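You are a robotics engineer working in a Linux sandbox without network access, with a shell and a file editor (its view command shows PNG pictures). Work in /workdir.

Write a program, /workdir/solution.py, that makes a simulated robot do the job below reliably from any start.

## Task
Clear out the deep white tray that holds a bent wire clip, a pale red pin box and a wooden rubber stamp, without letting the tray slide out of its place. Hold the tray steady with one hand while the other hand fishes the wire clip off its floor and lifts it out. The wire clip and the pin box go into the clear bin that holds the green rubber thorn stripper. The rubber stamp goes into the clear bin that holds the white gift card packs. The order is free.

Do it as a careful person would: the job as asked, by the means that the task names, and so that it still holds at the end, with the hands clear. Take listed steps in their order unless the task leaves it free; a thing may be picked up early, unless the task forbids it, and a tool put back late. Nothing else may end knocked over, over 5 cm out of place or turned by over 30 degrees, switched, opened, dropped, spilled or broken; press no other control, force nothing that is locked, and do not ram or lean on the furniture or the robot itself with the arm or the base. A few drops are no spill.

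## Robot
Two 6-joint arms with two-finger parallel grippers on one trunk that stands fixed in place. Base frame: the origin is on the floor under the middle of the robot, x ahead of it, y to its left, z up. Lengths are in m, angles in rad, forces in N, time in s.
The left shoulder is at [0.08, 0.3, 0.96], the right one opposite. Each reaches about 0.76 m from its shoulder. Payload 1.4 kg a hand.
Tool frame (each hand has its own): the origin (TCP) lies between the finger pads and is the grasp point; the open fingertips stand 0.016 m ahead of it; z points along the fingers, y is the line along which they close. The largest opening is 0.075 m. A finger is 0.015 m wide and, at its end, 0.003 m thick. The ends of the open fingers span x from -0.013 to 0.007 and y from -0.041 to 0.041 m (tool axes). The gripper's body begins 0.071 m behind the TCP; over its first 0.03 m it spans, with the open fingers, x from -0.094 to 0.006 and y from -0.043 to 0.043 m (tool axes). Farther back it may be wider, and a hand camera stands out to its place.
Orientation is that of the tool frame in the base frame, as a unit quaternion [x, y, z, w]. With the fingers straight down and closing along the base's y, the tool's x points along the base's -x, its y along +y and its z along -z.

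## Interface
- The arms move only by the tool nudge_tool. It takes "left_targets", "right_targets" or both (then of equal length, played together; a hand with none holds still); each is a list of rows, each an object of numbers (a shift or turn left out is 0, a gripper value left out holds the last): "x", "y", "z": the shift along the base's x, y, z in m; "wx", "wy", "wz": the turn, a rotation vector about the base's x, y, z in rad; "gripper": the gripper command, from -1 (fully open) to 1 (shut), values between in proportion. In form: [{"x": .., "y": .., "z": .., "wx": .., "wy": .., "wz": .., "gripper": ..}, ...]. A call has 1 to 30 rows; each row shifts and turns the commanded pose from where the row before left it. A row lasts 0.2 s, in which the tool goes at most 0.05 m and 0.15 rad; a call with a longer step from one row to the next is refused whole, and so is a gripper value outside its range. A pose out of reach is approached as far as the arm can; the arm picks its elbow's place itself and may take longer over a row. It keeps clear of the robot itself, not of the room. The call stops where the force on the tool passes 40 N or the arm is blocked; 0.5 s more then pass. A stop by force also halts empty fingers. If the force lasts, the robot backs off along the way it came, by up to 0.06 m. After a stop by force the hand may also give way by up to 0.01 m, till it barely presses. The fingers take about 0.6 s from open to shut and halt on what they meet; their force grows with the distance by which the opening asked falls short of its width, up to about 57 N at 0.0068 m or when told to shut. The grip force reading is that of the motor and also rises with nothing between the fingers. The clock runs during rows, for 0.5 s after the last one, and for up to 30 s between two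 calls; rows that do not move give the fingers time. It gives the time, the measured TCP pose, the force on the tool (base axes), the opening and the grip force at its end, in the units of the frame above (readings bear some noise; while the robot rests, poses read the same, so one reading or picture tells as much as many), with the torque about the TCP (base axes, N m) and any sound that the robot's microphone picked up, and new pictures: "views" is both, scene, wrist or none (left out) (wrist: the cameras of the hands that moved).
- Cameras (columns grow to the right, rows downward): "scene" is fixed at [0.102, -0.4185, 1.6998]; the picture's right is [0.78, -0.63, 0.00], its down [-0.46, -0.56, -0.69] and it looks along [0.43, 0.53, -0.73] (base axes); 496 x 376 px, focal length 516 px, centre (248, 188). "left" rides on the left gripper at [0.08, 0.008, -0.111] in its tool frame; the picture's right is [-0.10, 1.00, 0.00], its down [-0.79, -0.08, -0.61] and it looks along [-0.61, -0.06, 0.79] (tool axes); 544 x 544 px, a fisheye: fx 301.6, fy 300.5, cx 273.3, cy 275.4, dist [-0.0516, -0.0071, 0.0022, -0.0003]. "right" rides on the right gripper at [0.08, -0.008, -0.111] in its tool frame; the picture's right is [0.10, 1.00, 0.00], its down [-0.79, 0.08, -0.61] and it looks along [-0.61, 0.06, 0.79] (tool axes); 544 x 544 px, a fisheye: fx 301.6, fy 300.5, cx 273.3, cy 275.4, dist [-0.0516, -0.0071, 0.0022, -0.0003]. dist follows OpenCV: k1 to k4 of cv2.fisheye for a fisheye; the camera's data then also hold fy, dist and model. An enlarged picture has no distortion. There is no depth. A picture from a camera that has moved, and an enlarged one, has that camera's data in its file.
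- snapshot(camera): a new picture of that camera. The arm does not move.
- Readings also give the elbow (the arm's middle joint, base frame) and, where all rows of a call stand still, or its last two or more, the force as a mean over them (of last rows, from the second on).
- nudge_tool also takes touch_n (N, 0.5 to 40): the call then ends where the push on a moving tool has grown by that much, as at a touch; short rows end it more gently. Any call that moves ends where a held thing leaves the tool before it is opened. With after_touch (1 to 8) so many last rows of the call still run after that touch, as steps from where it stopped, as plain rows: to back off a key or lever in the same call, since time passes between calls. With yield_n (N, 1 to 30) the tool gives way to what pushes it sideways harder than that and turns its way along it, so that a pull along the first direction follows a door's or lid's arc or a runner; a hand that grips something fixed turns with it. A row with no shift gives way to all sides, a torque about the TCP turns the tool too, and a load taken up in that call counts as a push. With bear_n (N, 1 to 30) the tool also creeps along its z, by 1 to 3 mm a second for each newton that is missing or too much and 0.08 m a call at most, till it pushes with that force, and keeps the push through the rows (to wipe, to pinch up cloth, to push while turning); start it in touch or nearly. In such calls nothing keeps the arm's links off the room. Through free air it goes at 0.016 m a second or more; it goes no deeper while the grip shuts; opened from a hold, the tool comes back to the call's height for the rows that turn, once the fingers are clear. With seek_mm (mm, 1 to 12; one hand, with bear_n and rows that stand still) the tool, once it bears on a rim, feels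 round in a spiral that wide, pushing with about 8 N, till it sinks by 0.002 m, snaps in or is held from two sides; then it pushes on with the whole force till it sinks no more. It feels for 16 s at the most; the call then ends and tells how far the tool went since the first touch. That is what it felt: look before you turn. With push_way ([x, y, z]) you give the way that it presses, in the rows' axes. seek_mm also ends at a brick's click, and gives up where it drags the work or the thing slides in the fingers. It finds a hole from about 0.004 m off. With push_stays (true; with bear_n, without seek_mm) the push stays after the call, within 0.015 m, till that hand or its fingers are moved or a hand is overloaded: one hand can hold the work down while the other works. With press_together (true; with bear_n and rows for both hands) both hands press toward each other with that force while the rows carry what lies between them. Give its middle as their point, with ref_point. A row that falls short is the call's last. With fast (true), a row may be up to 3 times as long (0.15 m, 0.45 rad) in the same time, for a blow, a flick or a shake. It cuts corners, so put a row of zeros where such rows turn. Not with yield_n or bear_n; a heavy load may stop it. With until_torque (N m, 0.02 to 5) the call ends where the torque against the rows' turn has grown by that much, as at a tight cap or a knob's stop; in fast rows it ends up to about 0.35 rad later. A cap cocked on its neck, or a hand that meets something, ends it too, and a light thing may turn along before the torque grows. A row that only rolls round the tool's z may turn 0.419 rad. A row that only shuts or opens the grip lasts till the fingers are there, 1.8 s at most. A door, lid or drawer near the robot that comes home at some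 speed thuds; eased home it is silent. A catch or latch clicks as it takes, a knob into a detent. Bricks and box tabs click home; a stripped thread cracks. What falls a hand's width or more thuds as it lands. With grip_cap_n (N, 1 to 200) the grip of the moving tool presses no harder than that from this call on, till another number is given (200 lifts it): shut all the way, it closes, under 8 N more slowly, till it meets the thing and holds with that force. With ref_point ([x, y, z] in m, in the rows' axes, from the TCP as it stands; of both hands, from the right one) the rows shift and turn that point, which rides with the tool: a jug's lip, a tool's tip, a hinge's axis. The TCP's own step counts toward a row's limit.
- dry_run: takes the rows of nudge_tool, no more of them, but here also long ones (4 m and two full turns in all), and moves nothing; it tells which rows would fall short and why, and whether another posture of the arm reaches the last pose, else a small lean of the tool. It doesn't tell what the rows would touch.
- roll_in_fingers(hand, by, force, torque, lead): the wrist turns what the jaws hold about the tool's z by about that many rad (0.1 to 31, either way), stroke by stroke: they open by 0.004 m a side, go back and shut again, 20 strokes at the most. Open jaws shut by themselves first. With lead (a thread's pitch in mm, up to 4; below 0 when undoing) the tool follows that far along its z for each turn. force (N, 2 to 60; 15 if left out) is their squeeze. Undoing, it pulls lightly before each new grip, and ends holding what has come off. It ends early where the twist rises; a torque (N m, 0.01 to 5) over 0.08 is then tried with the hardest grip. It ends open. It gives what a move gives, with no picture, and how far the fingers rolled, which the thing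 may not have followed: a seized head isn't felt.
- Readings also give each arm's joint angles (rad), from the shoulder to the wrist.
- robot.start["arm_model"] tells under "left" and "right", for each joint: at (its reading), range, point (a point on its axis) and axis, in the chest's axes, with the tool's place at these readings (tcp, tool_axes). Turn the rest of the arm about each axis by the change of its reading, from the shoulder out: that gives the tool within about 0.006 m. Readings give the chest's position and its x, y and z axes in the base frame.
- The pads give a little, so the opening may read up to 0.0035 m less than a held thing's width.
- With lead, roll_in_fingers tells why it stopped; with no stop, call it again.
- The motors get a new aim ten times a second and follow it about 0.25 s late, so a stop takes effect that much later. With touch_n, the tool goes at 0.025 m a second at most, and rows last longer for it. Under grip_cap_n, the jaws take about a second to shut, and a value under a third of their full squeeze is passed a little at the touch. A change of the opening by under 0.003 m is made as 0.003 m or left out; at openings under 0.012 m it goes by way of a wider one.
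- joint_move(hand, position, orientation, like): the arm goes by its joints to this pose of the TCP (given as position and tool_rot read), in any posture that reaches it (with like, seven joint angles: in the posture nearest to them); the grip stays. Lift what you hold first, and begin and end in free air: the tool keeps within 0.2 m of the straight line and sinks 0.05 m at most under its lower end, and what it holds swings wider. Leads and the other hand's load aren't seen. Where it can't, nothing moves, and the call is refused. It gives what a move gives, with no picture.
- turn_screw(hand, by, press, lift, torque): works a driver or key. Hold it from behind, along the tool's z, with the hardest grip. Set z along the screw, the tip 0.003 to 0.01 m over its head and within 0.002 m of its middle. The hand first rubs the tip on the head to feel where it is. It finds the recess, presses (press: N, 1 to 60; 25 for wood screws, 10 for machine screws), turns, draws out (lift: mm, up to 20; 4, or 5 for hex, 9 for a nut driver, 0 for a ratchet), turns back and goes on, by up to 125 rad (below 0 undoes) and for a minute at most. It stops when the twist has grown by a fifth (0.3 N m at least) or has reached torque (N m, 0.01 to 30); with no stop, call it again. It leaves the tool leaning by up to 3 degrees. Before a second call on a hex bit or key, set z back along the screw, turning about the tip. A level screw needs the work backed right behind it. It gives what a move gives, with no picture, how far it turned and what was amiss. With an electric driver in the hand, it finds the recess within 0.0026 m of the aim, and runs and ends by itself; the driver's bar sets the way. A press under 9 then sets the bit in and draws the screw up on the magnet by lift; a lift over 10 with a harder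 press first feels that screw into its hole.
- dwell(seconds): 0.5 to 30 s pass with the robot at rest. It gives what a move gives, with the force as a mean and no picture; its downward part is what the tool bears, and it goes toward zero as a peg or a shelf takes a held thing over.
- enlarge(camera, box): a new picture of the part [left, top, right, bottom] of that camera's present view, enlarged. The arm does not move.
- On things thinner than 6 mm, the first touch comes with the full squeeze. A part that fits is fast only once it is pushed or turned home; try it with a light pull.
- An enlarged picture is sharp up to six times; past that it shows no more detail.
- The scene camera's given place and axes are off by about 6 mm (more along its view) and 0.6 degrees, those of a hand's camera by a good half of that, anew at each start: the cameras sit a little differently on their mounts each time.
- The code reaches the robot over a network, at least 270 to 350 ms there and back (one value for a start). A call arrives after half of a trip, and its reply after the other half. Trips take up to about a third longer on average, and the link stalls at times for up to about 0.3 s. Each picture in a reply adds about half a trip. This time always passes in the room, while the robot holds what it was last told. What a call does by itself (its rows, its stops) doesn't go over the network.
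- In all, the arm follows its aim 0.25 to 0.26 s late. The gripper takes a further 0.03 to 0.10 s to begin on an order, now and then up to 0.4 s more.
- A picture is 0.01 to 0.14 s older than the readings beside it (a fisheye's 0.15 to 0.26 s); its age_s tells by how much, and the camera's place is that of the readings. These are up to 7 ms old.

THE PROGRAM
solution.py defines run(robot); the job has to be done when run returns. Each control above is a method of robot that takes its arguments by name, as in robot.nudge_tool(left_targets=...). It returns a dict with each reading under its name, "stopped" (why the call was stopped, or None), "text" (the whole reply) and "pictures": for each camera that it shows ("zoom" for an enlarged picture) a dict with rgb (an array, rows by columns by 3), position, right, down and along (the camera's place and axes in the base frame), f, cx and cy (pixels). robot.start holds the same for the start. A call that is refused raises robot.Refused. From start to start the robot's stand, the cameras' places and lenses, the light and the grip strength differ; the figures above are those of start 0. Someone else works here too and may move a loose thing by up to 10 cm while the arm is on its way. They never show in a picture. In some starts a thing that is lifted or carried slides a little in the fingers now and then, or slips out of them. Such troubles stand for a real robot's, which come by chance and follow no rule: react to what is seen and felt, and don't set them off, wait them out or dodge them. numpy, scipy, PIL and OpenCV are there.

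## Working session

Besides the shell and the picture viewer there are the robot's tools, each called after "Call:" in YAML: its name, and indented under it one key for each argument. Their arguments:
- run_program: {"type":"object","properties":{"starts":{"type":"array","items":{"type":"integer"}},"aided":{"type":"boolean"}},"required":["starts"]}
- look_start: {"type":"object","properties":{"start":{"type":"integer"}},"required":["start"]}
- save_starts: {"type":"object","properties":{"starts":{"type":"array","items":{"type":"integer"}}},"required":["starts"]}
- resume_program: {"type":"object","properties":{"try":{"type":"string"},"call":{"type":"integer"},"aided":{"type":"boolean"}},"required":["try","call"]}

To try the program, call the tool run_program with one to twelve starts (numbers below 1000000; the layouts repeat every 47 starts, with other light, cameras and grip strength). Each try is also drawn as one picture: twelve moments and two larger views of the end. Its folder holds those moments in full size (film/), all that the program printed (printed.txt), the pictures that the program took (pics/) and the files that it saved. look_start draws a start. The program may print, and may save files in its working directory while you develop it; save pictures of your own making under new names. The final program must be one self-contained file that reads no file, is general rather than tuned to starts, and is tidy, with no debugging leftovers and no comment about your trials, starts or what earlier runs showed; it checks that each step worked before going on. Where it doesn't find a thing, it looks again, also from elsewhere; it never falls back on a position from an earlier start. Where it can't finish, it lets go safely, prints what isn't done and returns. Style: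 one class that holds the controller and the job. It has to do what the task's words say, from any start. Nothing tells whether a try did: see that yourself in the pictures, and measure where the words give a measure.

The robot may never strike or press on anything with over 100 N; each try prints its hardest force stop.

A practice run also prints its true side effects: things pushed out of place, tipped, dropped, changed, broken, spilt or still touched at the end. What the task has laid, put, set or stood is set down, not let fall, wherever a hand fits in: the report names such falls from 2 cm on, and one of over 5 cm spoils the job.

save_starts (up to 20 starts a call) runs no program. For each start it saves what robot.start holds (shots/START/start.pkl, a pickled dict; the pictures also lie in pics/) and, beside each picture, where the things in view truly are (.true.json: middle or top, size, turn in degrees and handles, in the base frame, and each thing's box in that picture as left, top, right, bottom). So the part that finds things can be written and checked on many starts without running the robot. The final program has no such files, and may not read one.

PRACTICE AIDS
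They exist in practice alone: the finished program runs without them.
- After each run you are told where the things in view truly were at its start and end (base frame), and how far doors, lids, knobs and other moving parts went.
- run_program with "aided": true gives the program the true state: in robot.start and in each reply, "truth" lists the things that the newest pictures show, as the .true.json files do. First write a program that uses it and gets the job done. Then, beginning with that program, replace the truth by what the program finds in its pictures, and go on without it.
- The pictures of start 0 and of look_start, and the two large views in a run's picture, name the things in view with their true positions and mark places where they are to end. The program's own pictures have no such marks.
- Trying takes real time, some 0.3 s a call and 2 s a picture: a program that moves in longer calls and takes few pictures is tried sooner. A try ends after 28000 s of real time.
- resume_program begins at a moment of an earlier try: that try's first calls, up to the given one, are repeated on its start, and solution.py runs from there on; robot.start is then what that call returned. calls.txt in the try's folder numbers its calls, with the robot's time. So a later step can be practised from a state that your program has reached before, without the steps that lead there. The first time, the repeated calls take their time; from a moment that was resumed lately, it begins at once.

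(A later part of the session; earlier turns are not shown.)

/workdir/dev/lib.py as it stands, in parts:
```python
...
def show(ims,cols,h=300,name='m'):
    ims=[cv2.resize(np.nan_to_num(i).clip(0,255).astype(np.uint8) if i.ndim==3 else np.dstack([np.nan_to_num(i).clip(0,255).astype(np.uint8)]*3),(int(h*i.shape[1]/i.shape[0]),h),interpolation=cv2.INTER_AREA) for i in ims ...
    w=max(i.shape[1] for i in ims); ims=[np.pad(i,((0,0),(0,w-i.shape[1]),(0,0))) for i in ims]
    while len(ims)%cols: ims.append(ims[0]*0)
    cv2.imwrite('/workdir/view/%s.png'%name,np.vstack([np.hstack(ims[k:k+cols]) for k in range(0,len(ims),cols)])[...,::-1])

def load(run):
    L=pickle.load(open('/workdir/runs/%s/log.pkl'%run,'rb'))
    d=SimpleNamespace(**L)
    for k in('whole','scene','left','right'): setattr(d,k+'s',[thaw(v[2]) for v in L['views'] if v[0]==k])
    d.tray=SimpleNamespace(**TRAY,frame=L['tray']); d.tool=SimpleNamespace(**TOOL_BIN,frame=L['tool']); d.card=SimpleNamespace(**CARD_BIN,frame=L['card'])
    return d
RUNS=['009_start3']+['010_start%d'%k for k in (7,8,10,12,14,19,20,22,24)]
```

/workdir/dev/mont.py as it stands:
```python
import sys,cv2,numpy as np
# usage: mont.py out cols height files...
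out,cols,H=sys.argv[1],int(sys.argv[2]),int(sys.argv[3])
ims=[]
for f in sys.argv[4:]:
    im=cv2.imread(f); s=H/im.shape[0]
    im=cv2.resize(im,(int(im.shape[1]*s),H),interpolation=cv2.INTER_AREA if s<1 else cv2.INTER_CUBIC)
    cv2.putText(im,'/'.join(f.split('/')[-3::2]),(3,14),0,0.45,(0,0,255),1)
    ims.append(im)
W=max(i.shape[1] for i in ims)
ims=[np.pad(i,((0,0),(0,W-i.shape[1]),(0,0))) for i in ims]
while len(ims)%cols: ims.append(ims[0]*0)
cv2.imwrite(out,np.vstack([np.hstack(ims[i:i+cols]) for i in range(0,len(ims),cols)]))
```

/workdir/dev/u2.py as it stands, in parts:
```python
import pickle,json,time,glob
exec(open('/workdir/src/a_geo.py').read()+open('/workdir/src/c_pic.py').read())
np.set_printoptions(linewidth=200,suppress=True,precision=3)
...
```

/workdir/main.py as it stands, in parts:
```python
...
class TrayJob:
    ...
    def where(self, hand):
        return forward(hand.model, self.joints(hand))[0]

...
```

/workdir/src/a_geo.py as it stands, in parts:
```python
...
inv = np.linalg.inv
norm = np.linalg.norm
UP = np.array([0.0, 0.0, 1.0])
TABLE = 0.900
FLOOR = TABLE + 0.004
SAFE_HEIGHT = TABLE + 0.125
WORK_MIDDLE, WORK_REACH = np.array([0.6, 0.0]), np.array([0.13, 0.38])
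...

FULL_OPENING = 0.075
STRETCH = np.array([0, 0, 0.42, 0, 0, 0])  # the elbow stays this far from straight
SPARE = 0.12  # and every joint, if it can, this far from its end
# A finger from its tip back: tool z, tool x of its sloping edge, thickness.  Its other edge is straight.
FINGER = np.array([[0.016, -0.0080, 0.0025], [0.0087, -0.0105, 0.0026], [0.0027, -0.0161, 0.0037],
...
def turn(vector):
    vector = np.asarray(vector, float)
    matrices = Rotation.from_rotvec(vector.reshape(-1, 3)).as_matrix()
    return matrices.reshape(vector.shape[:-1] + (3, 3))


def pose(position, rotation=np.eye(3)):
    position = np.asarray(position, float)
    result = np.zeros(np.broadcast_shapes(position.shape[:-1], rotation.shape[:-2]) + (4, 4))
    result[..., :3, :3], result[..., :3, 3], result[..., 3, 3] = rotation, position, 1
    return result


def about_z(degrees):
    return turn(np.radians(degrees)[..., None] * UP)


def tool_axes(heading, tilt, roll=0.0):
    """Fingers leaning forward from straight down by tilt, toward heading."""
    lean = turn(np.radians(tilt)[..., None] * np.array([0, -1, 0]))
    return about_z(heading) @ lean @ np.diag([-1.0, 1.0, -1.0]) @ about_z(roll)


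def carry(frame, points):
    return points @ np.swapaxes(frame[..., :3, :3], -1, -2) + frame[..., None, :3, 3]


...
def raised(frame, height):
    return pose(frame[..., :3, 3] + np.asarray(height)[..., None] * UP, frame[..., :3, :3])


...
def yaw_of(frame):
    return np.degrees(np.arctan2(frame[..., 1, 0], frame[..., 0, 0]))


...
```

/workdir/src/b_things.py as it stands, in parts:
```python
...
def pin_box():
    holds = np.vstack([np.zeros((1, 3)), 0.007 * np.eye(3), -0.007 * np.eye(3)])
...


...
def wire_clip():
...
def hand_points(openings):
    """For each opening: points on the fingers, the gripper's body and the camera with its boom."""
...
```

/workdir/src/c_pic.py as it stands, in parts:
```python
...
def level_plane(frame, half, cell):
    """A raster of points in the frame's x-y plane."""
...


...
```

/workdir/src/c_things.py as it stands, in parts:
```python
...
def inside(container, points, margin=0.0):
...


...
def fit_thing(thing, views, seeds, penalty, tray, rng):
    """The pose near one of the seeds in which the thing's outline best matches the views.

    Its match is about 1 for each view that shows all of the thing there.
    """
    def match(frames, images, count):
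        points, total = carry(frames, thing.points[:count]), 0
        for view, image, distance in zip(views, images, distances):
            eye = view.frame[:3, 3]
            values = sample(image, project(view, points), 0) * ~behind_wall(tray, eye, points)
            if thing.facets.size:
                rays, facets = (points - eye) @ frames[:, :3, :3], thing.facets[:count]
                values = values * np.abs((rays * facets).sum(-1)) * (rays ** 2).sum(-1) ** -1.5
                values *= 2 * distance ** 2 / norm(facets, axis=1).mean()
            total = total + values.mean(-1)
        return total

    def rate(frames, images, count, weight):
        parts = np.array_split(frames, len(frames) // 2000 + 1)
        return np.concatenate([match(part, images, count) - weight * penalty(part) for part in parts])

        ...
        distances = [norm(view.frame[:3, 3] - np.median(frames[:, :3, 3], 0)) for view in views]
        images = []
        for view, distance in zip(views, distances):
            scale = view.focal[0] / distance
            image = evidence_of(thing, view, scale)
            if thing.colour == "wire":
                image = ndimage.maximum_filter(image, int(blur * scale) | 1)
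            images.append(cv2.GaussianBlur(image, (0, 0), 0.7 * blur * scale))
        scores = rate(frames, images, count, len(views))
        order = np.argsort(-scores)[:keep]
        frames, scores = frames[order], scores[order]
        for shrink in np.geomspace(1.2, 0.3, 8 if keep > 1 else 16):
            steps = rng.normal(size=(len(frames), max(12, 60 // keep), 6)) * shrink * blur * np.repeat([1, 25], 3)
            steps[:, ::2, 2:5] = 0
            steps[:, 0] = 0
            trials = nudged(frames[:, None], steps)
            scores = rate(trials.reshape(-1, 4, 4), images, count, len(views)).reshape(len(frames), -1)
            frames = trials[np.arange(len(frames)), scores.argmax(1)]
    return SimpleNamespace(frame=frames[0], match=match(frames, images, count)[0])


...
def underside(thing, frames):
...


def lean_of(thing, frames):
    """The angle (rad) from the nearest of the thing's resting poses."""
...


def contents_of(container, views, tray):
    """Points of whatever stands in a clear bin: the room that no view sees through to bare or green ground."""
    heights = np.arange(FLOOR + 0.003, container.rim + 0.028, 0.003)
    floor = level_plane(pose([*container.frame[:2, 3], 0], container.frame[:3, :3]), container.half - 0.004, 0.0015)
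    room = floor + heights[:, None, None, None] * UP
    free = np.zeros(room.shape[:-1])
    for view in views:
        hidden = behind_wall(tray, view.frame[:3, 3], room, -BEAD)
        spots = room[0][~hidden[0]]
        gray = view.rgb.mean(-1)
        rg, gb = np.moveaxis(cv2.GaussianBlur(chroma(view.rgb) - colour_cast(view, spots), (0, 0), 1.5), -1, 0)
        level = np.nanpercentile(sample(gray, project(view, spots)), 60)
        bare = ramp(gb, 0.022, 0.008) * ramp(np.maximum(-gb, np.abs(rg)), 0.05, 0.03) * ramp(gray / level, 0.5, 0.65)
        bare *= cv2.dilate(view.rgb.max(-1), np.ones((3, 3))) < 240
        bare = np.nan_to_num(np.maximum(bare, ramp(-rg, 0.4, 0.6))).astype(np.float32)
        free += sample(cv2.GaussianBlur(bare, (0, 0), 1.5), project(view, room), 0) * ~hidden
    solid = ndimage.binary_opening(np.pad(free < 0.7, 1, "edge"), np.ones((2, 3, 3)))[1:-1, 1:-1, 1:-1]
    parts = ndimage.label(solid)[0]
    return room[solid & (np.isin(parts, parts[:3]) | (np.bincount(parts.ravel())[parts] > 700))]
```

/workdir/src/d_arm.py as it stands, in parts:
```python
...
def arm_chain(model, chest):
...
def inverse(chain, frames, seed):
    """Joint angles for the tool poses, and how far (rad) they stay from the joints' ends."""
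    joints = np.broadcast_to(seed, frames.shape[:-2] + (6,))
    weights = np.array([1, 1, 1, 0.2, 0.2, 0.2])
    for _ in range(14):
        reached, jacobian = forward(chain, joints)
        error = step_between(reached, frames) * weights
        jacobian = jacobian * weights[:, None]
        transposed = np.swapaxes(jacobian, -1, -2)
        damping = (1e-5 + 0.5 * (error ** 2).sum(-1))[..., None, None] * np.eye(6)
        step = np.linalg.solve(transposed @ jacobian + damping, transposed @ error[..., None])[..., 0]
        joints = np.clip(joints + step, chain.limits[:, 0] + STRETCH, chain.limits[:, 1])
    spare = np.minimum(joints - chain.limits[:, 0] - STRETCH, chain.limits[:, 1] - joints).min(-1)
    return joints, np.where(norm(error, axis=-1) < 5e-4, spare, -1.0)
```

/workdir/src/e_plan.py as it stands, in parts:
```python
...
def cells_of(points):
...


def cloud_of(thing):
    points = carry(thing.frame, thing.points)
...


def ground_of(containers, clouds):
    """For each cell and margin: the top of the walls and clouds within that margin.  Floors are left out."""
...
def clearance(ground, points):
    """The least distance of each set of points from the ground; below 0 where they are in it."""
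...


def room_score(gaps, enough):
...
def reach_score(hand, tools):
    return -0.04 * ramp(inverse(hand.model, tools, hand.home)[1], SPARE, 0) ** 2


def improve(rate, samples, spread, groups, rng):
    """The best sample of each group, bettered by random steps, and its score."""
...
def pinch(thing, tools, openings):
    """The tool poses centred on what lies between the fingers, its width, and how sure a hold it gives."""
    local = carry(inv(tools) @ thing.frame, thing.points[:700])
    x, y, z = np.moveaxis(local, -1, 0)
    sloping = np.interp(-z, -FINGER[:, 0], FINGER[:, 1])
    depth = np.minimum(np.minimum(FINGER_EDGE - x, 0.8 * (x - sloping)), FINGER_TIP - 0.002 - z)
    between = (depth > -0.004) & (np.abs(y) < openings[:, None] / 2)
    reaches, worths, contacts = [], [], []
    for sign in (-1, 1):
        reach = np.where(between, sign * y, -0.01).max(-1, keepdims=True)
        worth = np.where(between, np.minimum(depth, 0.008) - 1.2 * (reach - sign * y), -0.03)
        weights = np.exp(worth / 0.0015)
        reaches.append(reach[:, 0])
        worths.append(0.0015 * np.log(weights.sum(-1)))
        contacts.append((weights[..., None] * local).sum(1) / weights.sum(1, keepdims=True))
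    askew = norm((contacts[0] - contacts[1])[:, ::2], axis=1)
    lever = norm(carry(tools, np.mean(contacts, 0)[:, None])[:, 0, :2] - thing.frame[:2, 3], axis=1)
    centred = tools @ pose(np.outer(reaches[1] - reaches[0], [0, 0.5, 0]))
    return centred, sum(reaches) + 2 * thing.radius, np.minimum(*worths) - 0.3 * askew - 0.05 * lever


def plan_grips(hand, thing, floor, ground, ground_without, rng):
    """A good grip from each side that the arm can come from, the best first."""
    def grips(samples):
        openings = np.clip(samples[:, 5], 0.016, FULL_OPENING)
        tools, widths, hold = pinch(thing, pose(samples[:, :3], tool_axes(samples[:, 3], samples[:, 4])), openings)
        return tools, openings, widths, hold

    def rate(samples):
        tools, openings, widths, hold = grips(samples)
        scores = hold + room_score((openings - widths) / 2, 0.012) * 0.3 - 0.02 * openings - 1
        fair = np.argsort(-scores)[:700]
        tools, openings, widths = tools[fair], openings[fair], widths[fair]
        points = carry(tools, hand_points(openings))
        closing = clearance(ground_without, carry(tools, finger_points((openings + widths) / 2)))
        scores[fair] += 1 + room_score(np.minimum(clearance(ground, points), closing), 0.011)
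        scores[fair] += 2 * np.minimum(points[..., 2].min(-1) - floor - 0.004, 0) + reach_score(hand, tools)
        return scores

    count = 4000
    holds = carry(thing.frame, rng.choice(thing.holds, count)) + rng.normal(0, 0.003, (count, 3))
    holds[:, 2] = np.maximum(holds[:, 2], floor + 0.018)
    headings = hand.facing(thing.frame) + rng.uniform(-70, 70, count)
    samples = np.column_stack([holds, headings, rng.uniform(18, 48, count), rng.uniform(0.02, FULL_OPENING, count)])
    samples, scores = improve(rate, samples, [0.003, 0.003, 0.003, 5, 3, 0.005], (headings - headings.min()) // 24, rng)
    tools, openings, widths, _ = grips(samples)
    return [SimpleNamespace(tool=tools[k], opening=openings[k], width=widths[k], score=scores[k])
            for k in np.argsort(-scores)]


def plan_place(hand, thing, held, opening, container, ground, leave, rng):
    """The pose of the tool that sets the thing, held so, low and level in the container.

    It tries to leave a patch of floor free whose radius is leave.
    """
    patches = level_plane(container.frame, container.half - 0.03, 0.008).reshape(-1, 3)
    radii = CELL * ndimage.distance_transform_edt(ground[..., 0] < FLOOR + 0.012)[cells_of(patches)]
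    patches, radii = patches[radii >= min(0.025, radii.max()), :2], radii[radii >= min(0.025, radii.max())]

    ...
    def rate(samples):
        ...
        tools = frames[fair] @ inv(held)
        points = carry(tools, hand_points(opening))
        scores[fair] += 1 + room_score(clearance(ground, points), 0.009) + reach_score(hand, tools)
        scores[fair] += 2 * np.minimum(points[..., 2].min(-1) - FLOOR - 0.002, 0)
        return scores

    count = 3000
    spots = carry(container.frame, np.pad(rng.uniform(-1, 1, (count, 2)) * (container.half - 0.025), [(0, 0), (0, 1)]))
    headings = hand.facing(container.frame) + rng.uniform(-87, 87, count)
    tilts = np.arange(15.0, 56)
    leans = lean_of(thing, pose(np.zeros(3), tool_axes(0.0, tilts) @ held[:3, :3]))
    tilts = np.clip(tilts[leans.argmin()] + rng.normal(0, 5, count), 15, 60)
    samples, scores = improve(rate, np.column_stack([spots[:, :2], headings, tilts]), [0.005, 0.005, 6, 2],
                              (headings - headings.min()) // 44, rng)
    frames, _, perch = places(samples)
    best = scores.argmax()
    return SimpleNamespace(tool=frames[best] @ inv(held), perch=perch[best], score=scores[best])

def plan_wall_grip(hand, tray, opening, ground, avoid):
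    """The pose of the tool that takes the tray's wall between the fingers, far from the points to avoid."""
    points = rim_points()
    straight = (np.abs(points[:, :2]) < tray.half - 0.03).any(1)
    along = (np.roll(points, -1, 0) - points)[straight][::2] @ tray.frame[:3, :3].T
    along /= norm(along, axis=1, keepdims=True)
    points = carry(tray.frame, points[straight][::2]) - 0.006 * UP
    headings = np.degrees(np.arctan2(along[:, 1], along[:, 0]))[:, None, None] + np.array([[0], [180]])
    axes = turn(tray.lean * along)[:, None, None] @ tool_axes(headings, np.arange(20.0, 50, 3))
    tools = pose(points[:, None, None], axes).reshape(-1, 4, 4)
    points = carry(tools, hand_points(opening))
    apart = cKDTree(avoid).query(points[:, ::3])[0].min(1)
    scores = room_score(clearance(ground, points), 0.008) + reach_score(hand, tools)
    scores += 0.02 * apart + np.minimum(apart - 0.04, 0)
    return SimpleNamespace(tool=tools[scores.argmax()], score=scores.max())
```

View /workdir/view/m.png

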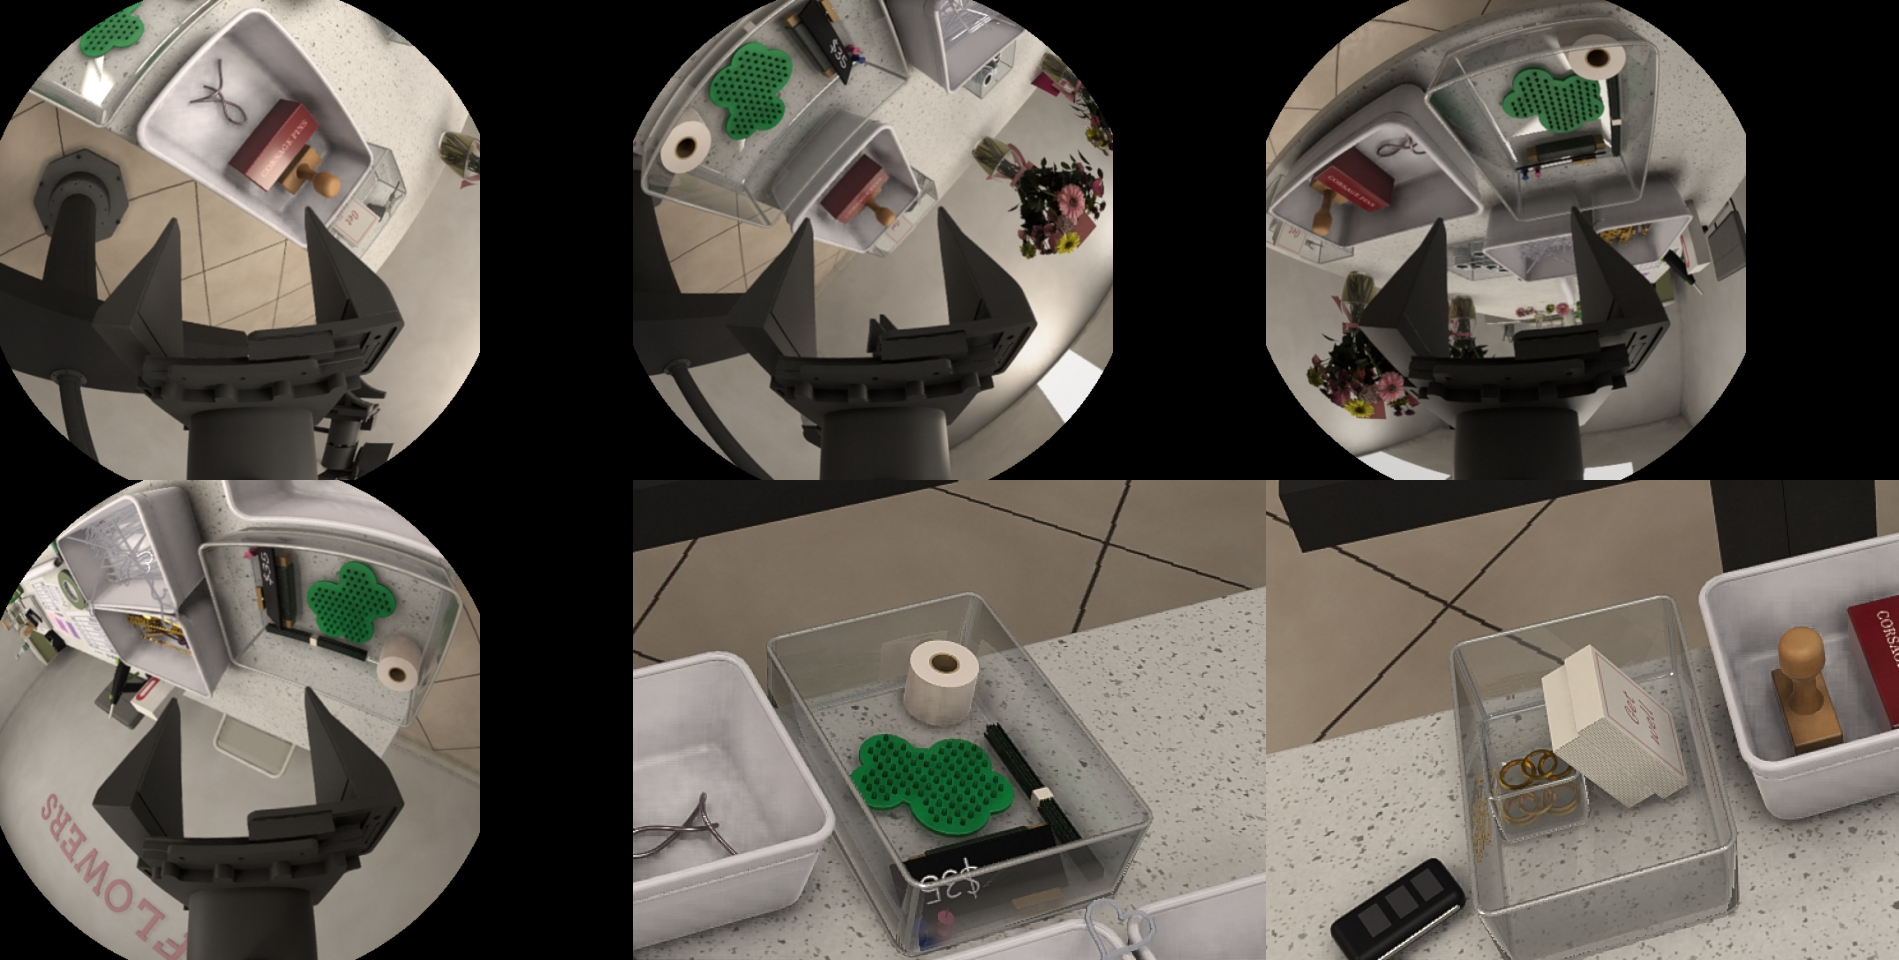

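```bash
cd /workdir && sed -n '/^def job/,$p' runs/007_start2/solution.py; python3 dev/mont.py view/m.png 3 420 runs/007_start2/pics/{092_left,142_left,147_left,143_zoom,151_zoom,053_zoom}.png
```

```text
def job(j):
    L,R=j.left,j.right
    j.park(L);j.park(R);j.find_containers()
    c=j.tray.frame[:3,3]*[1,1,0];cb=j.card_bin.frame[:3,3]*[1,1,0];tb=j.tool_bin.frame[:3,3]*[1,1,0]
    print(c*1e3,(cb-c)*1e3,(tb-c)*1e3,yaw_of(j.tray.frame))
    j.move(R,j.at(R,c+[-.04,-.10,1.11],25,50,-90));j.look(R)
    j.move(R,j.at(R,cb+[.02,.065,1.14],0,52,-110));j.look(R)
    up=j.at(R,c+[-.005,-.075,1.03],55,36);j.move(R,up,opening=.055);j.look(R);j.settle(R,up)
    g=j.at(R,c+[0,-.075,.966],55,38);j.go('stamp',R,g,pace=.015);j.look(R);j.settle(R,g);j.rep('stamp',R,g)
    j.grip(R,0,25);j.rep('grip',R,g)
    tl=np.degrees(np.arccos(-g[2,2]))
    up=j.at(R,c+[0.01,-.075,1.055],55,tl);j.go('lift',R,up,pace=.015);j.look(R)
    up=j.at(R,cb+[.05,0,1.055],-10,tl);j.go('carry',R,up,pace=.02);j.look(R);j.zoom(cb+[0,0,.96],.14)
    g=j.at(R,cb+[.05,0,.966],-10,tl);j.go('down',R,g,pace=.012);j.look(R)
    j.grip(R,.055);j.rep('open',R,g);j.move(R,up,pace=.02);j.park(R);j.zoom(cb+[0,0,.96],.14)
    j.move(L,j.at(L,c+[-.04,.10,1.11],-25,50,90));j.look(L)
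    j.move(L,j.at(L,tb+[.02,-.075,1.14],0,52,110));j.look(L)
    up=j.at(L,c+[-.005,-.015,1.02],0,40);j.move(L,up,opening=.066);j.look(L);j.settle(L,up)
    g=j.at(L,c+[0,-.015,.928],0,38);j.go('box',L,g,pace=.015);j.look(L);j.settle(L,g);j.rep('box',L,g)
    j.grip(L,0,15);j.rep('grip',L,g)
    tl=np.degrees(np.arccos(-g[2,2]))
    up=j.at(L,c+[0,-.015,1.025],0,tl);j.go('lift',L,up,pace=.015);j.look(L)
    up=j.at(L,tb+[-.022,-.018,1.025],0,tl);j.go('carry',L,up,pace=.02);j.look(L)
    g=j.at(L,tb+[-.022,-.018,.933],0,tl);j.go('down',L,g,pace=.012);j.look(L)
    j.grip(L,.052);j.rep('open',L,g);j.move(L,up,pace=.02)
    # hold
    up=j.at(R,c+[-.073,-.07,1.03],90,30);j.move(R,up,opening=.035);j.look(R);j.settle(R,up)
    g=j.at(R,c+[-.0735,-.07,.964],90,30);g=pose(g[:3,3],turn([0,-.14,0])@g[:3,:3]);j.go('hold',R,g,pace=.015);j.look(R);j.settle(R,g);j.rep('hold',R,g)
    j.grip(R,0,10);j.rep('pinch',R,g);j.look(R)
    P=c+[-.016,.080,0]
    up=j.at(L,P+[0,0,.99],-38,30);j.move(L,j.at(L,P+[0,0,1.02],-38,30),up,opening=.03);j.look(L);j.settle(L,up)
    g=j.at(L,P+[0,0,.924],-38,28);j.go('clip',L,g,pace=.015);j.look(L);j.settle(L,g);j.rep('clip',L,g)
    for k in range(4):
        g2=raised(g,-.003*(k+1));j.go('touch',L,g2,pace=.01,settle=False);j.rep('touch',L,g2)
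    g=raised(j.where(L),0.001);j.go('clip',L,g,pace=.01);j.look(L)
    j.grip(L,0,20);j.rep('grip',L,g);j.look(L)
    tl=np.degrees(np.arccos(-g[2,2]))
    up=j.at(L,P+[0,0,1.03],-38,tl);j.go('lift',L,up,pace=.015);j.look(L);j.zoom(P+[0,0,1.0],.12)
    up=j.at(L,tb+[-.03,.045,1.03],-38,tl);j.go('carry',L,up,pace=.02);j.look(L)
    j.grip(R,.035);j.move(R,j.at(R,c+[-.078,-.07,1.04],90,30),pace=.02);j.park(R)
    j.zoom(c+[0,0,.95],.15)
    j.save()
```

View /workdir/view/m.png

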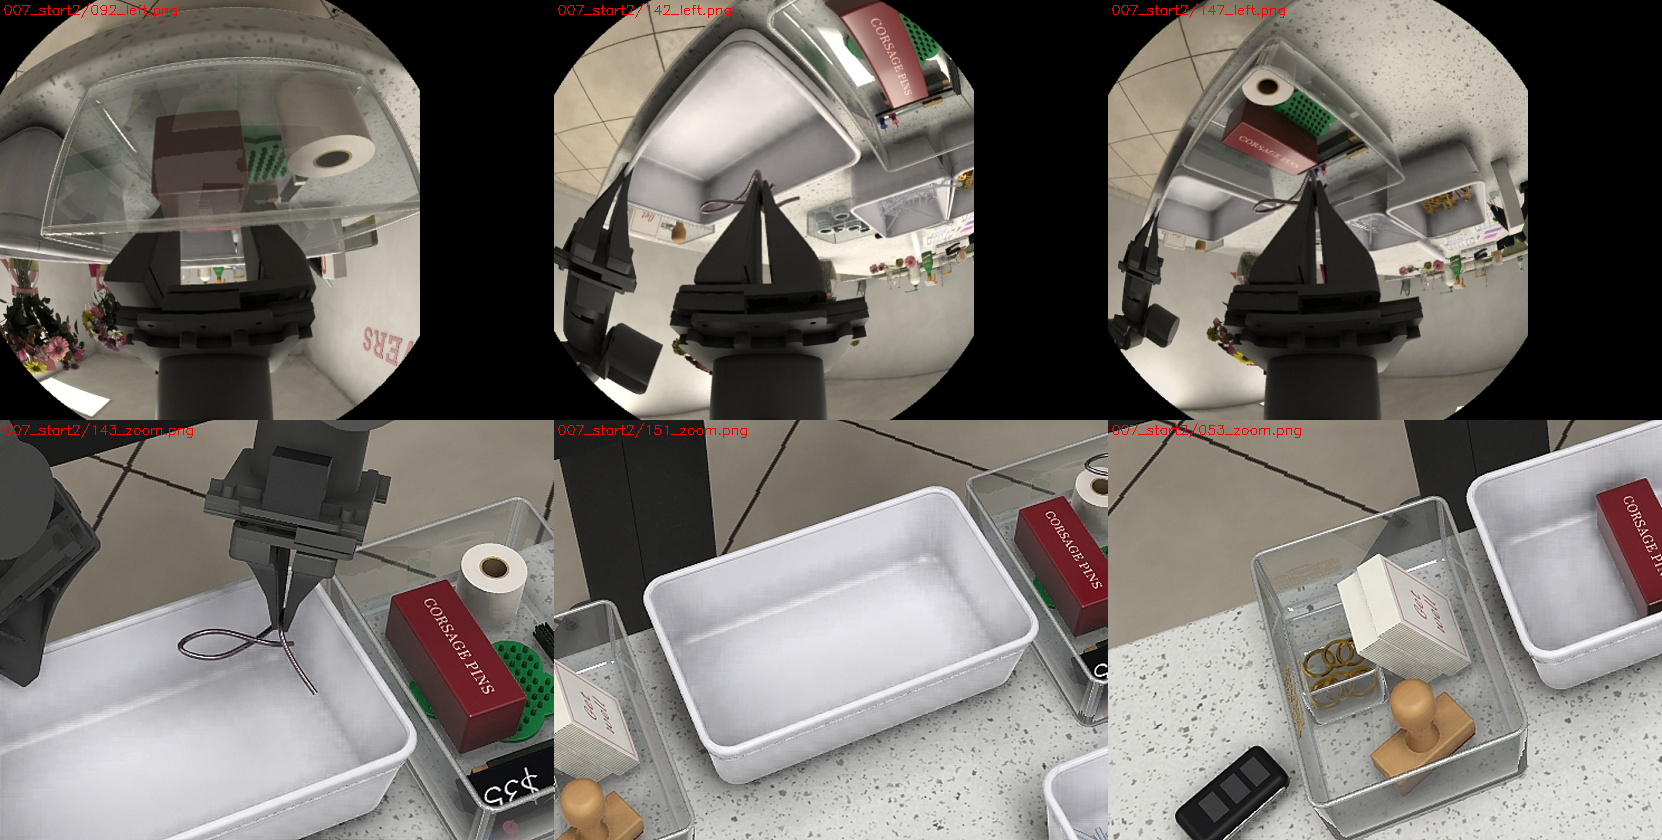

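```bash
cd /workdir && cp -r src src_v2 && python3 - <<'E'
import re
def sub(f,a,b,n=1):
    s=open(f).read(); assert s.count(a)>=1,(f,a); open(f,'w').write(s.replace(a,b) if n==0 else s.replace(a,b,n))
sub('src/a_geo.py','SAFE_HEIGHT = TABLE + 0.125','SAFE_HEIGHT = TABLE + 0.115')
sub('src/a_geo.py','FULL_OPENING = 0.075\n','FULL_OPENING = 0.075\nEMPTY = 0.0012  # shut fingers that read less than this hold nothing\nHOME = np.array([0, 0.8, 1.2, 0.5, 1.57, 0])  # joint angles in the middle of the work\n')
sub('src/c_things.py','''        points, total = carry(frames, thing.points[:count]), 0
''','''        points, matches = carry(frames, thing.points[:count]), []
''')
sub('src/c_things.py','''            total = total + values.mean(-1)
        return total
''','''            matches.append(values.mean(-1))
        return np.array(matches)
''')
sub('src/c_things.py','match(part, images, count) - weight * penalty(part)','match(part, images, count).mean(0) - penalty(part)')
sub('src/c_things.py','def rate(frames, images, count, weight):','def rate(frames, images, count):')
sub('src/c_things.py',', count, len(views))',', count)',0)
sub('src/c_things.py','match=match(frames, images, count)[0])','matches=match(frames, images, count)[:, 0])')
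sub('src/c_things.py','Its match is about 1 for each view that shows all of the thing there.','A view that shows all of the thing there gives a match of about 1.')
sub('src/c_things.py','''def contents_of(''','''def unrest(thing, frames):
    """A penalty for poses in which the thing does not simply lie on a floor."""
    gaps = underside(thing, frames) - FLOOR
    aloft = np.tanh(lean_of(thing, frames) / 0.12) + np.tanh(np.abs(gaps) / 0.005)
    return 0.08 * aloft + 20 * np.maximum(-gaps - 0.002, 0)


def contents_of(''')
sub('src/d_arm.py','''    return joints, np.where(norm(error, axis=-1) < 5e-4, spare, -1.0)
''','''    return joints, np.where(norm(error, axis=-1) < 5e-4, spare, -1.0)


def leaned(chain, tools):
    """The tool poses, each with its fingers leaned forward as little as brings it into reach."""
    leans = np.radians(np.arange(0, 25, 1.5))
    options = tools[:, None] @ pose(np.zeros(3), turn(np.outer(leans, [0, -1, 0])))
    worth = np.minimum(inverse(chain, options, HOME)[1], 0.6 * SPARE) - 0.1 * leans
    return options[np.arange(len(tools)), worth.argmax(1)]


def facing(chain, frame):
    """The heading from the shoulder to the frame."""
    x, y, _ = frame[:3, 3] - chain.points[0]
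    return np.degrees(np.arctan2(y, x))
''')
sub('src/e_plan.py','inverse(hand.model, tools, hand.home)','inverse(hand.model, tools, HOME)')
sub('src/e_plan.py','def plan_grips(hand, thing, floor, ground, ground_without, rng):\n    """A good grip from each side that the arm can come from, the best first."""','def plan_grips(hand, thing, sector, ground, ground_without, rng):\n    """A good grip from each part of the sector of headings, the best first."""')
sub('src/e_plan.py','points[..., 2].min(-1) - floor - 0.004','points[..., 2].min(-1) - FLOOR - 0.004')
sub('src/e_plan.py','floor + 0.018','FLOOR + 0.018')
sub('src/e_plan.py','hand.facing(thing.frame) + rng.uniform(-70, 70, count)','rng.uniform(*sector, count)')
sub('src/e_plan.py','''    return [SimpleNamespace(tool=tools[k], opening=openings[k], width=widths[k], score=scores[k])
''','''    return [SimpleNamespace(tool=tools[k], heading=samples[k, 3], opening=openings[k], width=widths[k], score=scores[k])
''')
sub('src/e_plan.py','hand.facing(container.frame)','facing(hand.model, container.frame)')
E
cat > dev/p2.py <<'E'
exec(open('/workdir/dev/lib.py').read())
st=pickle.load(open('shots/0/start.pkl','rb'))
def mk(side): return SimpleNamespace(model=arm_chain(st['arm_model'][side],pose(st['chest position'],np.transpose(st['chest axes']))))
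L,R=mk('left'),mk('right')
def ht(T): 
    z=T[:3,2]; return 'h%.0f t%.0f'%(np.degrees(np.arctan2(z[1],z[0])),np.degrees(np.arccos(-z[2])))
if not os.path.exists('/tmp/cont.pkl'):
    o=[]
    for r in RUNS:
        d=load(r); o.append((d.tray,d.card,d.tool,[contents_of(d.card,[d.scenes[2]]+d.rights[:4],d.tray),contents_of(d.tool,[d.scenes[1]]+d.lefts[:4],d.tray)]))
    pickle.dump(o,open('/tmp/cont.pkl','wb'))
ims=[]
for tray,card,tool,cont in pickle.load(open('/tmp/cont.pkl','rb')):
    rng=np.random.default_rng(0); c=tray.frame[:3,3]*[1,1,0]
    box,clip=pin_box(),wire_clip()
    box.frame=pose(c+[0,-.015,.924]);clip.frame=pose(c+[0,.0625,.911])
    C=[tray,card,tool];things=[box,clip];out=''
    for t,h,b in((box,L,tool),(clip,L,tool)):
        g0=ground_of(C,cont+[cloud_of(o) for o in things if o is not t]);g=ground_of(C,cont+[cloud_of(o) for o in things])
        G=plan_grips(h,t,facing(h.model,t.frame)+np.array([-70,70]),g,g0,rng);best=None
        for p in G[:2]:
            held=inv(p.tool)@t.frame;op=p.width+.014
            q=plan_place(h,t,held,op,b,g0,float(sys.argv[1]) if t is box else 0,rng);F=q.tool@held
            s=' '.join(map(str,['%.0f'%(p.score*1e3),((p.tool[:3,3]-c)*1e3).round().astype(int),ht(p.tool),'| %.0f'%(q.score*1e3),((F[:3,3]-b.frame[:3,3]*[1,1,0])*1e3).round().astype(int)[:2],ht(q.tool),'p%.0f l%.0f cl %.0f %.0f'%(q.perch*1e3,np.degrees(lean_of(t,F)),1e3*clearance(g0,carry(F,t.points)),1e3*clearance(g0,carry(q.tool,hand_points(op))))]))
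            if best is None or p.score+q.score>best[0]: best=(p.score+q.score,F,s)
        t.frame=best[1];out+=best[2]+'  ||  '
    print(out)
    g=ground_of(C,cont+[cloud_of(o) for o in things])[...,0]
    i,j=cells_of(tool.frame[:3,3])
    ims.append(cv2.applyColorMap((np.clip(g[i-72:i+72,j-54:j+54]-FLOOR,0,.075)/.075*255).astype(np.uint8),cv2.COLORMAP_JET)[::-1,::-1,::-1])
show(ims,5,340)
E
time python3 dev/p2.py .034
```

```text
24 [ -4 -15 933] h-0 t28 | 7 [-29  -8] h25 t24 p0 l4 cl 6 9  ||  15 [ 11  77 928] h19 t27 | 0 [ 13 -39] h-49 t31 p0 l3 cl 5 1  ||  
24 [ 10 -15 927] h0 t47 | 17 [-4 -7] h-83 t47 p0 l0 cl 6 11  ||  16 [ 12  78 927] h19 t38 | 3 [-52 -22] h54 t27 p0 l12 cl 9 3  ||  
24 [ -3 -15 933] h-0 t39 | 11 [ -4 -11] h-51 t40 p0 l1 cl -1 9  ||  16 [ 12  78 926] h21 t42 | 5 [-55 -38] h-39 t42 p0 l2 cl 2 4  ||  
24 [ -3 -15 933] h0 t44 | 15 [-28 -23] h-16 t42 p0 l2 cl 9 9  ||  16 [  9  77 929] h17 t41 | 9 [-7 28] h-78 t39 p0 l3 cl 5 5  ||  
24 [ -3 -15 933] h0 t37 | 15 [-9 -6] h-67 t38 p0 l1 cl 1 9  ||  15 [ 10  77 928] h16 t28 | 3 [-54 -29] h64 t22 p0 l8 cl 6 3  ||  
24 [ -3 -15 933] h0 t35 | 15 [-9 -6] h-65 t36 p0 l1 cl 4 8  ||  16 [ 13  78 925] h22 t40 | -2 [-58 -22] h-96 t38 p0 l3 cl -1 4  ||  
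24 [ 12 -15 925] h0 t51 | 16 [-10   2] h-72 t48 p0 l4 cl 5 9  ||  16 [  6  76 931] h12 t42 | 5 [-50 -25] h55 t32 p0 l11 cl 6 4  ||  
24 [ -3 -15 934] h0 t34 | 12 [-9 -7] h-65 t36 p0 l1 cl 3 8  ||  15 [ 14  78 926] h25 t32 | 3 [-55 -30] h77 t29 p0 l5 cl 6 2  ||  
24 [  0 -15 932] h0 t49 | 7 [ -7 -11] h-55 t48 p0 l1 cl 2 5  ||  16 [  9  77 928] h17 t40 | 6 [-53 -40] h-46 t39 p0 l2 cl 3 4  ||  
24 [ -4 -15 934] h0 t31 | 20 [-8  0] h-75 t33 p0 l2 cl 10 14  ||  16 [  9  77 929] h17 t36 | 8 [-53 -22] h56 t28 p0 l9 cl 9 4  ||  
real	0m48.521s
user	0m44.316s
sys	0m5.473s
```

View /workdir/view/m.png

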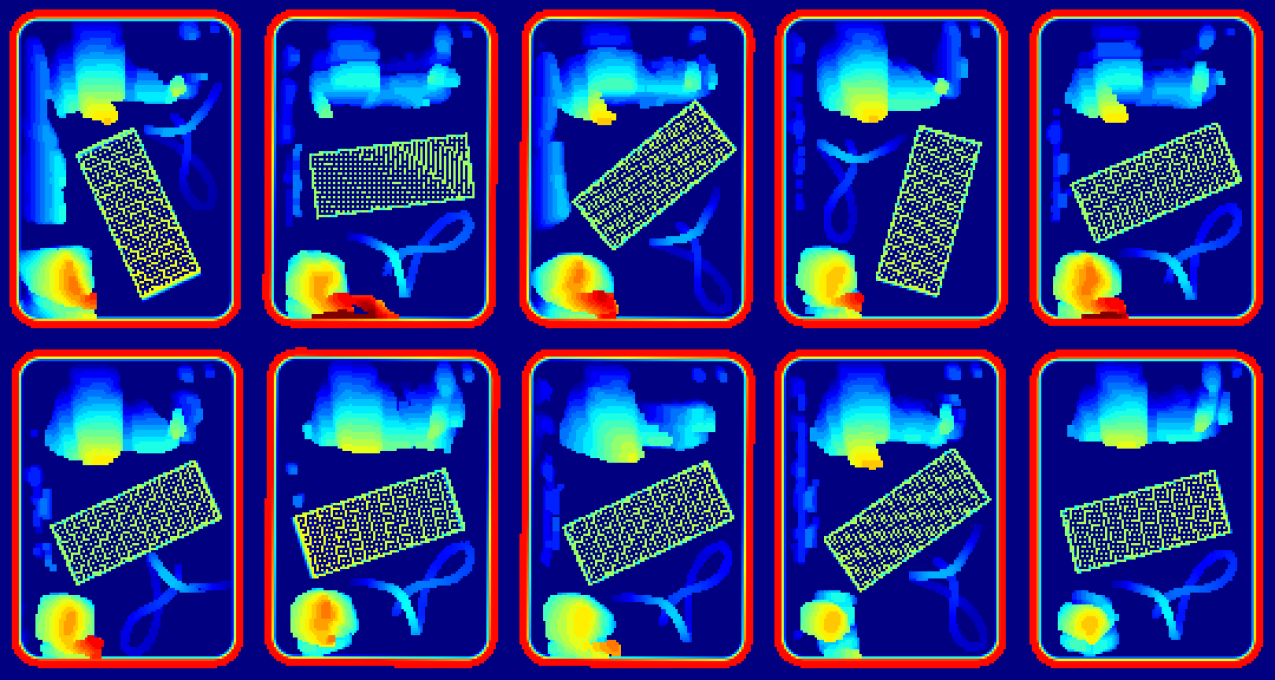

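```bash
cd /workdir && sed -e 's/for t,h,b in((box,L,tool),(clip,L,tool))/for t,h,b in((clip,L,tool),(box,L,tool))/' -e 's/if t is box else 0/if t is clip else 0/' dev/p2.py > dev/p3.py && python3 dev/p3.py .05
```

```text
16 [ 12  78 925] h20 t40 | 3 [-47 -17] h28 t37 p0 l4 cl 10 7  ||  25 [  1 -15 923] h0 t30 | 8 [-23  -6] h24 t24 p0 l6 cl -2 9  ||  
16 [ 13  79 924] h20 t39 | 9 [-6 24] h-74 t38 p0 l2 cl 8 9  ||  25 [  1 -15 922] h-0 t41 | 17 [-24 -20] h-16 t43 p0 l2 cl -0 8  ||  
16 [ 12  78 925] h21 t32 | 6 [-34  10] h-8 t34 p0 l1 cl 11 9  ||  25 [ -5 -15 922] h0 t29 | 10 [-19 -22] h-5 t18 p0 l11 cl 4 6  ||  
15 [  9  77 927] h16 t37 | 4 [-12  -6] h29 t39 p0 l1 cl 906 12  ||  25 [  0 -15 925] h0 t40 | 7 [-11 -12] h-51 t41 p4 l1 cl -2 10  ||  
16 [ 11  77 926] h19 t30 | 9 [-38  16] h-17 t29 p0 l2 cl 10 9  ||  25 [  1 -15 922] h-0 t38 | 12 [-22 -20] h-10 t28 p0 l10 cl 5 9  ||  
16 [ 10  77 929] h20 t35 | 9 [-9 21] h-81 t38 p0 l2 cl 7 8  ||  25 [  2 -15 922] h-0 t36 | 16 [-31 -19] h-13 t38 p0 l2 cl -1 8  ||  
16 [ 13  78 926] h21 t37 | 8 [-5 21] h-79 t39 p0 l1 cl 9 9  ||  25 [  1 -15 923] h-0 t40 | 15 [-25 -22] h-14 t42 p0 l2 cl -1 7  ||  
15 [ 10  77 931] h21 t32 | 9 [-39  17] h-16 t32 p0 l2 cl 10 10  ||  25 [  0 -15 923] h0 t39 | 11 [-19 -20] h-19 t32 p0 l7 cl -0 9  ||  
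16 [ 12  78 924] h21 t34 | 7 [-37  14] h-16 t34 p0 l2 cl 14 9  ||  25 [  1 -15 923] h-0 t44 | 13 [-25 -21] h-14 t33 p0 l11 cl 4 9  ||  
15 [  9  77 931] h16 t27 | 16 [-47 -33] h80 t26 p0 l2 cl 10 9  ||  25 [  0 -15 922] h-0 t38 | 18 [-3 -3] h-65 t37 p0 l1 cl 4 9  ||  
```

View /workdir/view/m.png

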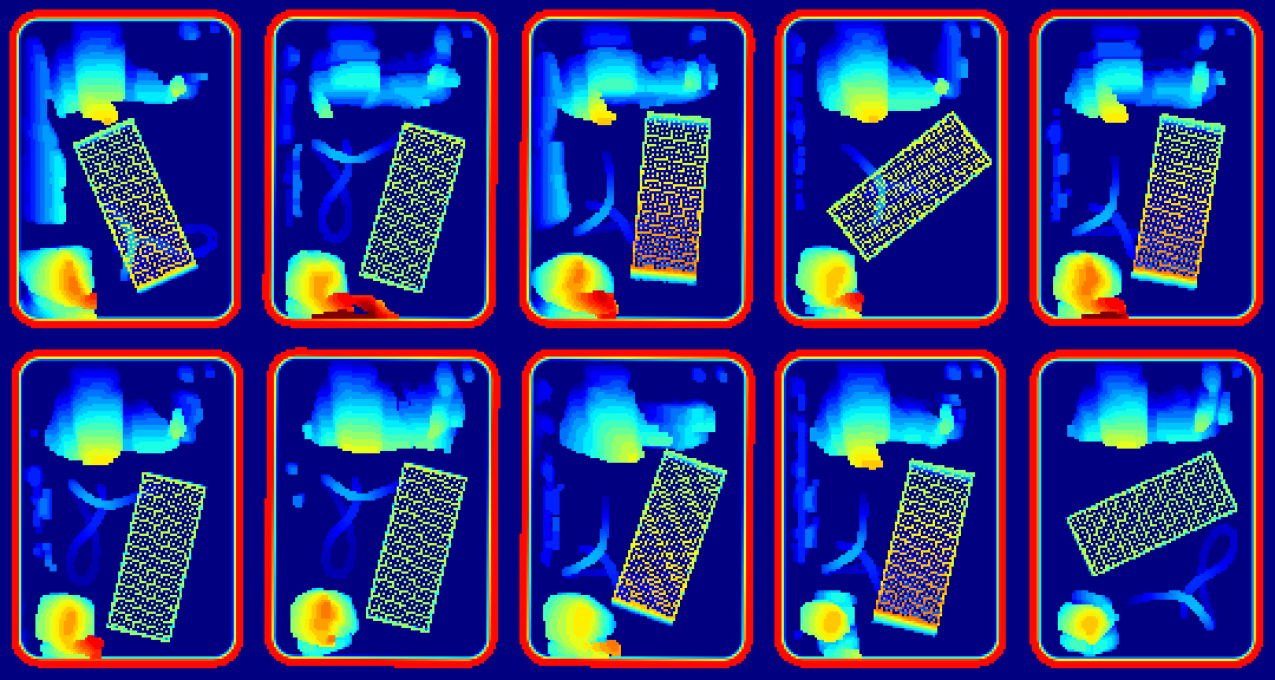

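```bash
cd /workdir && python3 - <<'E'
s=open('src/e_plan.py').read()
a=s.index('def plan_place'); b=s.index('def plan_wall_grip')
s=s[:a]+'''def lowest_points(thing, axes):
    """The thing's points, 4 mm apart, that are lowest when it is turned so."""
    points = thing.points[np.argsort(thing.points @ axes[2])]
    firsts = np.unique(np.round(points @ axes[:2].T / 0.004), axis=0, return_index=True)[1]
    return np.vstack([thing.corners, points[firsts]])


def floor_spots(container, spacing):
    return level_plane(container.frame, container.half - 0.025, spacing).reshape(-1, 3) * [1, 1, 0] + FLOOR * UP


def spare_places(thing, container, ground):
    """Some places where the thing, lying as it does, would fit on the container's floor, and the room at each."""
    lying = pose(np.zeros(3), about_z(-yaw_of(thing.frame)) @ thing.frame[:3, :3])
    lying = raised(lying, -underside(thing, lying))
    points = carry(lying, lowest_points(thing, lying[:3, :3]))
    frames = pose(floor_spots(container, 0.007), about_z(np.arange(0, 360, 10.0))[:, None])
    rooms = np.array([clearance(ground, carry(turned, points)) for turned in frames])
    best = np.arange(len(frames))[:, None], np.argsort(-rooms)[:, [0, 3]]
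    return SimpleNamespace(frames=frames[best].reshape(-1, 4, 4), rooms=rooms[best].ravel(), half=np.abs(points).max(0))


def plan_place(hand, thing, held, opening, container, ground, spare, rng):
    """The pose of the tool that sets the thing, held so, low and level in the container.

    It leaves one of the spare places free for a thing that comes later, if there are any.
    """
    tilts = np.arange(15.0, 56)
    level = tilts[lean_of(thing, pose(np.zeros(3), tool_axes(0.0, tilts) @ held[:3, :3])).argmin()]
    bottom = lowest_points(thing, tool_axes(0.0, level) @ held[:3, :3])

    def places(samples):
        frames = pose(np.pad(samples[:, :2], [(0, 0), (0, 1)]), tool_axes(samples[:, 2], samples[:, 3]) @ held[:3, :3])
        frames = raised(frames, FLOOR - underside(thing, frames))
        points = carry(frames, bottom)
        perch = np.maximum((ground[..., 0][cells_of(points)] - points[..., 2]).max(-1), 0)
        return raised(frames, perch), points + perch[:, None, None] * UP, perch

    def rate(samples):
        frames, points, perch = places(samples)
        scores = 0.012 * np.tanh((clearance(ground, points) - thing.radius) / 0.007) - 0.7 * perch - 1
        scores -= 0.05 * np.maximum(lean_of(thing, frames) - 0.03, 0) + ~inside(container, frames[:, :3, 3])
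        fair = np.argsort(-scores)[:600]
        tools = frames[fair] @ inv(held)
        if spare:
            local = carry(inv(spare.frames), carry(frames[fair], thing.points[:50])[:, None])
            apart = (np.abs(local) - spare.half)[..., :2].max(-1).min(-1)
            scores[fair] += np.minimum(np.minimum(apart - 0.005, spare.rooms), 0.008).max(-1)
        points = carry(tools, hand_points(opening))
        scores[fair] += 1 + room_score(clearance(ground, points), 0.009) + reach_score(hand, tools)
        scores[fair] += 2 * np.minimum(points[..., 2].min(-1) - FLOOR - 0.002, 0)
        return scores

    count = 4000
    spots = rng.choice(floor_spots(container, 0.002), count)[:, :2]
    headings = facing(hand.model, container.frame) + rng.uniform(-95, 95, count)
    samples = np.column_stack([spots, headings, np.clip(level + rng.normal(0, 4, count), 15, 60)])
    samples, scores = improve(rate, samples, [0.005, 0.005, 6, 2], (headings - headings.min()) // 32, rng)
    frames, _, perch = places(samples)
    best = scores.argmax()
    return SimpleNamespace(tool=frames[best] @ inv(held), perch=perch[best], score=scores[best])


'''+s[b:]
s=s.replace('- 0.3 * askew - 0.05 * lever','- 0.3 * askew - 0.07 * lever')
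s=s.replace('''        scores[fair] += 2 * np.minimum(points[..., 2].min(-1) - FLOOR - 0.004, 0) + reach_score(hand, tools)
        return scores
''','''        height = points[..., 2].min(-1) - FLOOR
        scores[fair] += 2 * np.minimum(height - 0.004, 0) + 0.1 * np.minimum(height, 0.014) + reach_score(hand, tools)
        return scores - 5e-5 * np.abs(samples[:, 4] - 35)
''')
open('src/e_plan.py','w').write(s)
E
sed -i -e 's/float(sys.argv\[1\]) if t is clip else 0/spare_places(box,b,g0) if t is clip else None/' dev/p3.py; time python3 dev/p3.py
```

```text
16 [ 10  77 928] h16 t37 | 18 [-38 -16] h-74 t37 p0 l1 cl 906 17  ||  25 [ -3 -15 927] h-0 t35 | -5 [-19 -17] h-10 t34 p20 l2 cl -0 16  ||  
17 [ 12  78 927] h21 t36 | 26 [-11  16] h-45 t36 p0 l2 cl 11 8  ||  25 [ -4 -15 930] h-0 t41 | 11 [-18 -23] h-21 t33 p0 l9 cl 3 9  ||  
16 [ 11  77 927] h20 t36 | 21 [-42 -15] h47 t35 p0 l2 cl 15 9  ||  25 [ -2 -15 932] h-0 t42 | 1 [ -3 -13] h-62 t36 p7 l6 cl -1 9  ||  
16 [ 12  78 927] h19 t36 | 25 [-24  14] h-45 t36 p0 l1 cl 10 9  ||  25 [  1 -15 927] h0 t46 | 10 [-30 -23] h-16 t37 p0 l9 cl 5 8  ||  
16 [ 14  78 926] h24 t38 | 25 [-23  15] h-42 t37 p0 l3 cl 9 9  ||  25 [ -3 -15 932] h0 t34 | 10 [-28 -23] h-10 t24 p0 l10 cl 6 9  ||  
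16 [ 10  77 931] h19 t33 | 22 [-14  15] h-57 t33 p0 l1 cl 11 9  ||  25 [ -3 -15 930] h0 t35 | 10 [-29 -22] h-15 t28 p0 l7 cl 3 9  ||  
17 [ 10  77 929] h18 t35 | 22 [-50 -15] h43 t30 p0 l6 cl 12 8  ||  25 [  0 -15 927] h0 t43 | 10 [-7 -9] h-80 t38 p0 l6 cl 2 9  ||  
17 [  8  76 932] h17 t30 | 26 [-22  17] h-48 t30 p0 l2 cl 8 11  ||  25 [ -3 -15 932] h-0 t36 | 10 [-20 -23] h-22 t30 p0 l6 cl 3 9  ||  
16 [ 10  77 930] h19 t36 | 19 [-45  14] h-36 t34 p0 l3 cl 8 9  ||  25 [  2 -15 926] h-0 t44 | 9 [-20 -22] h-13 t32 p0 l12 cl 7 9  ||  
16 [  9  76 930] h19 t37 | 27 [-17  16] h-47 t36 p0 l2 cl 14 8  ||  25 [ -5 -15 931] h0 t31 | 9 [-28 -22] h-17 t23 p0 l8 cl 4 9  ||  
real	0m54.386s
user	0m49.956s
sys	0m4.364s
```

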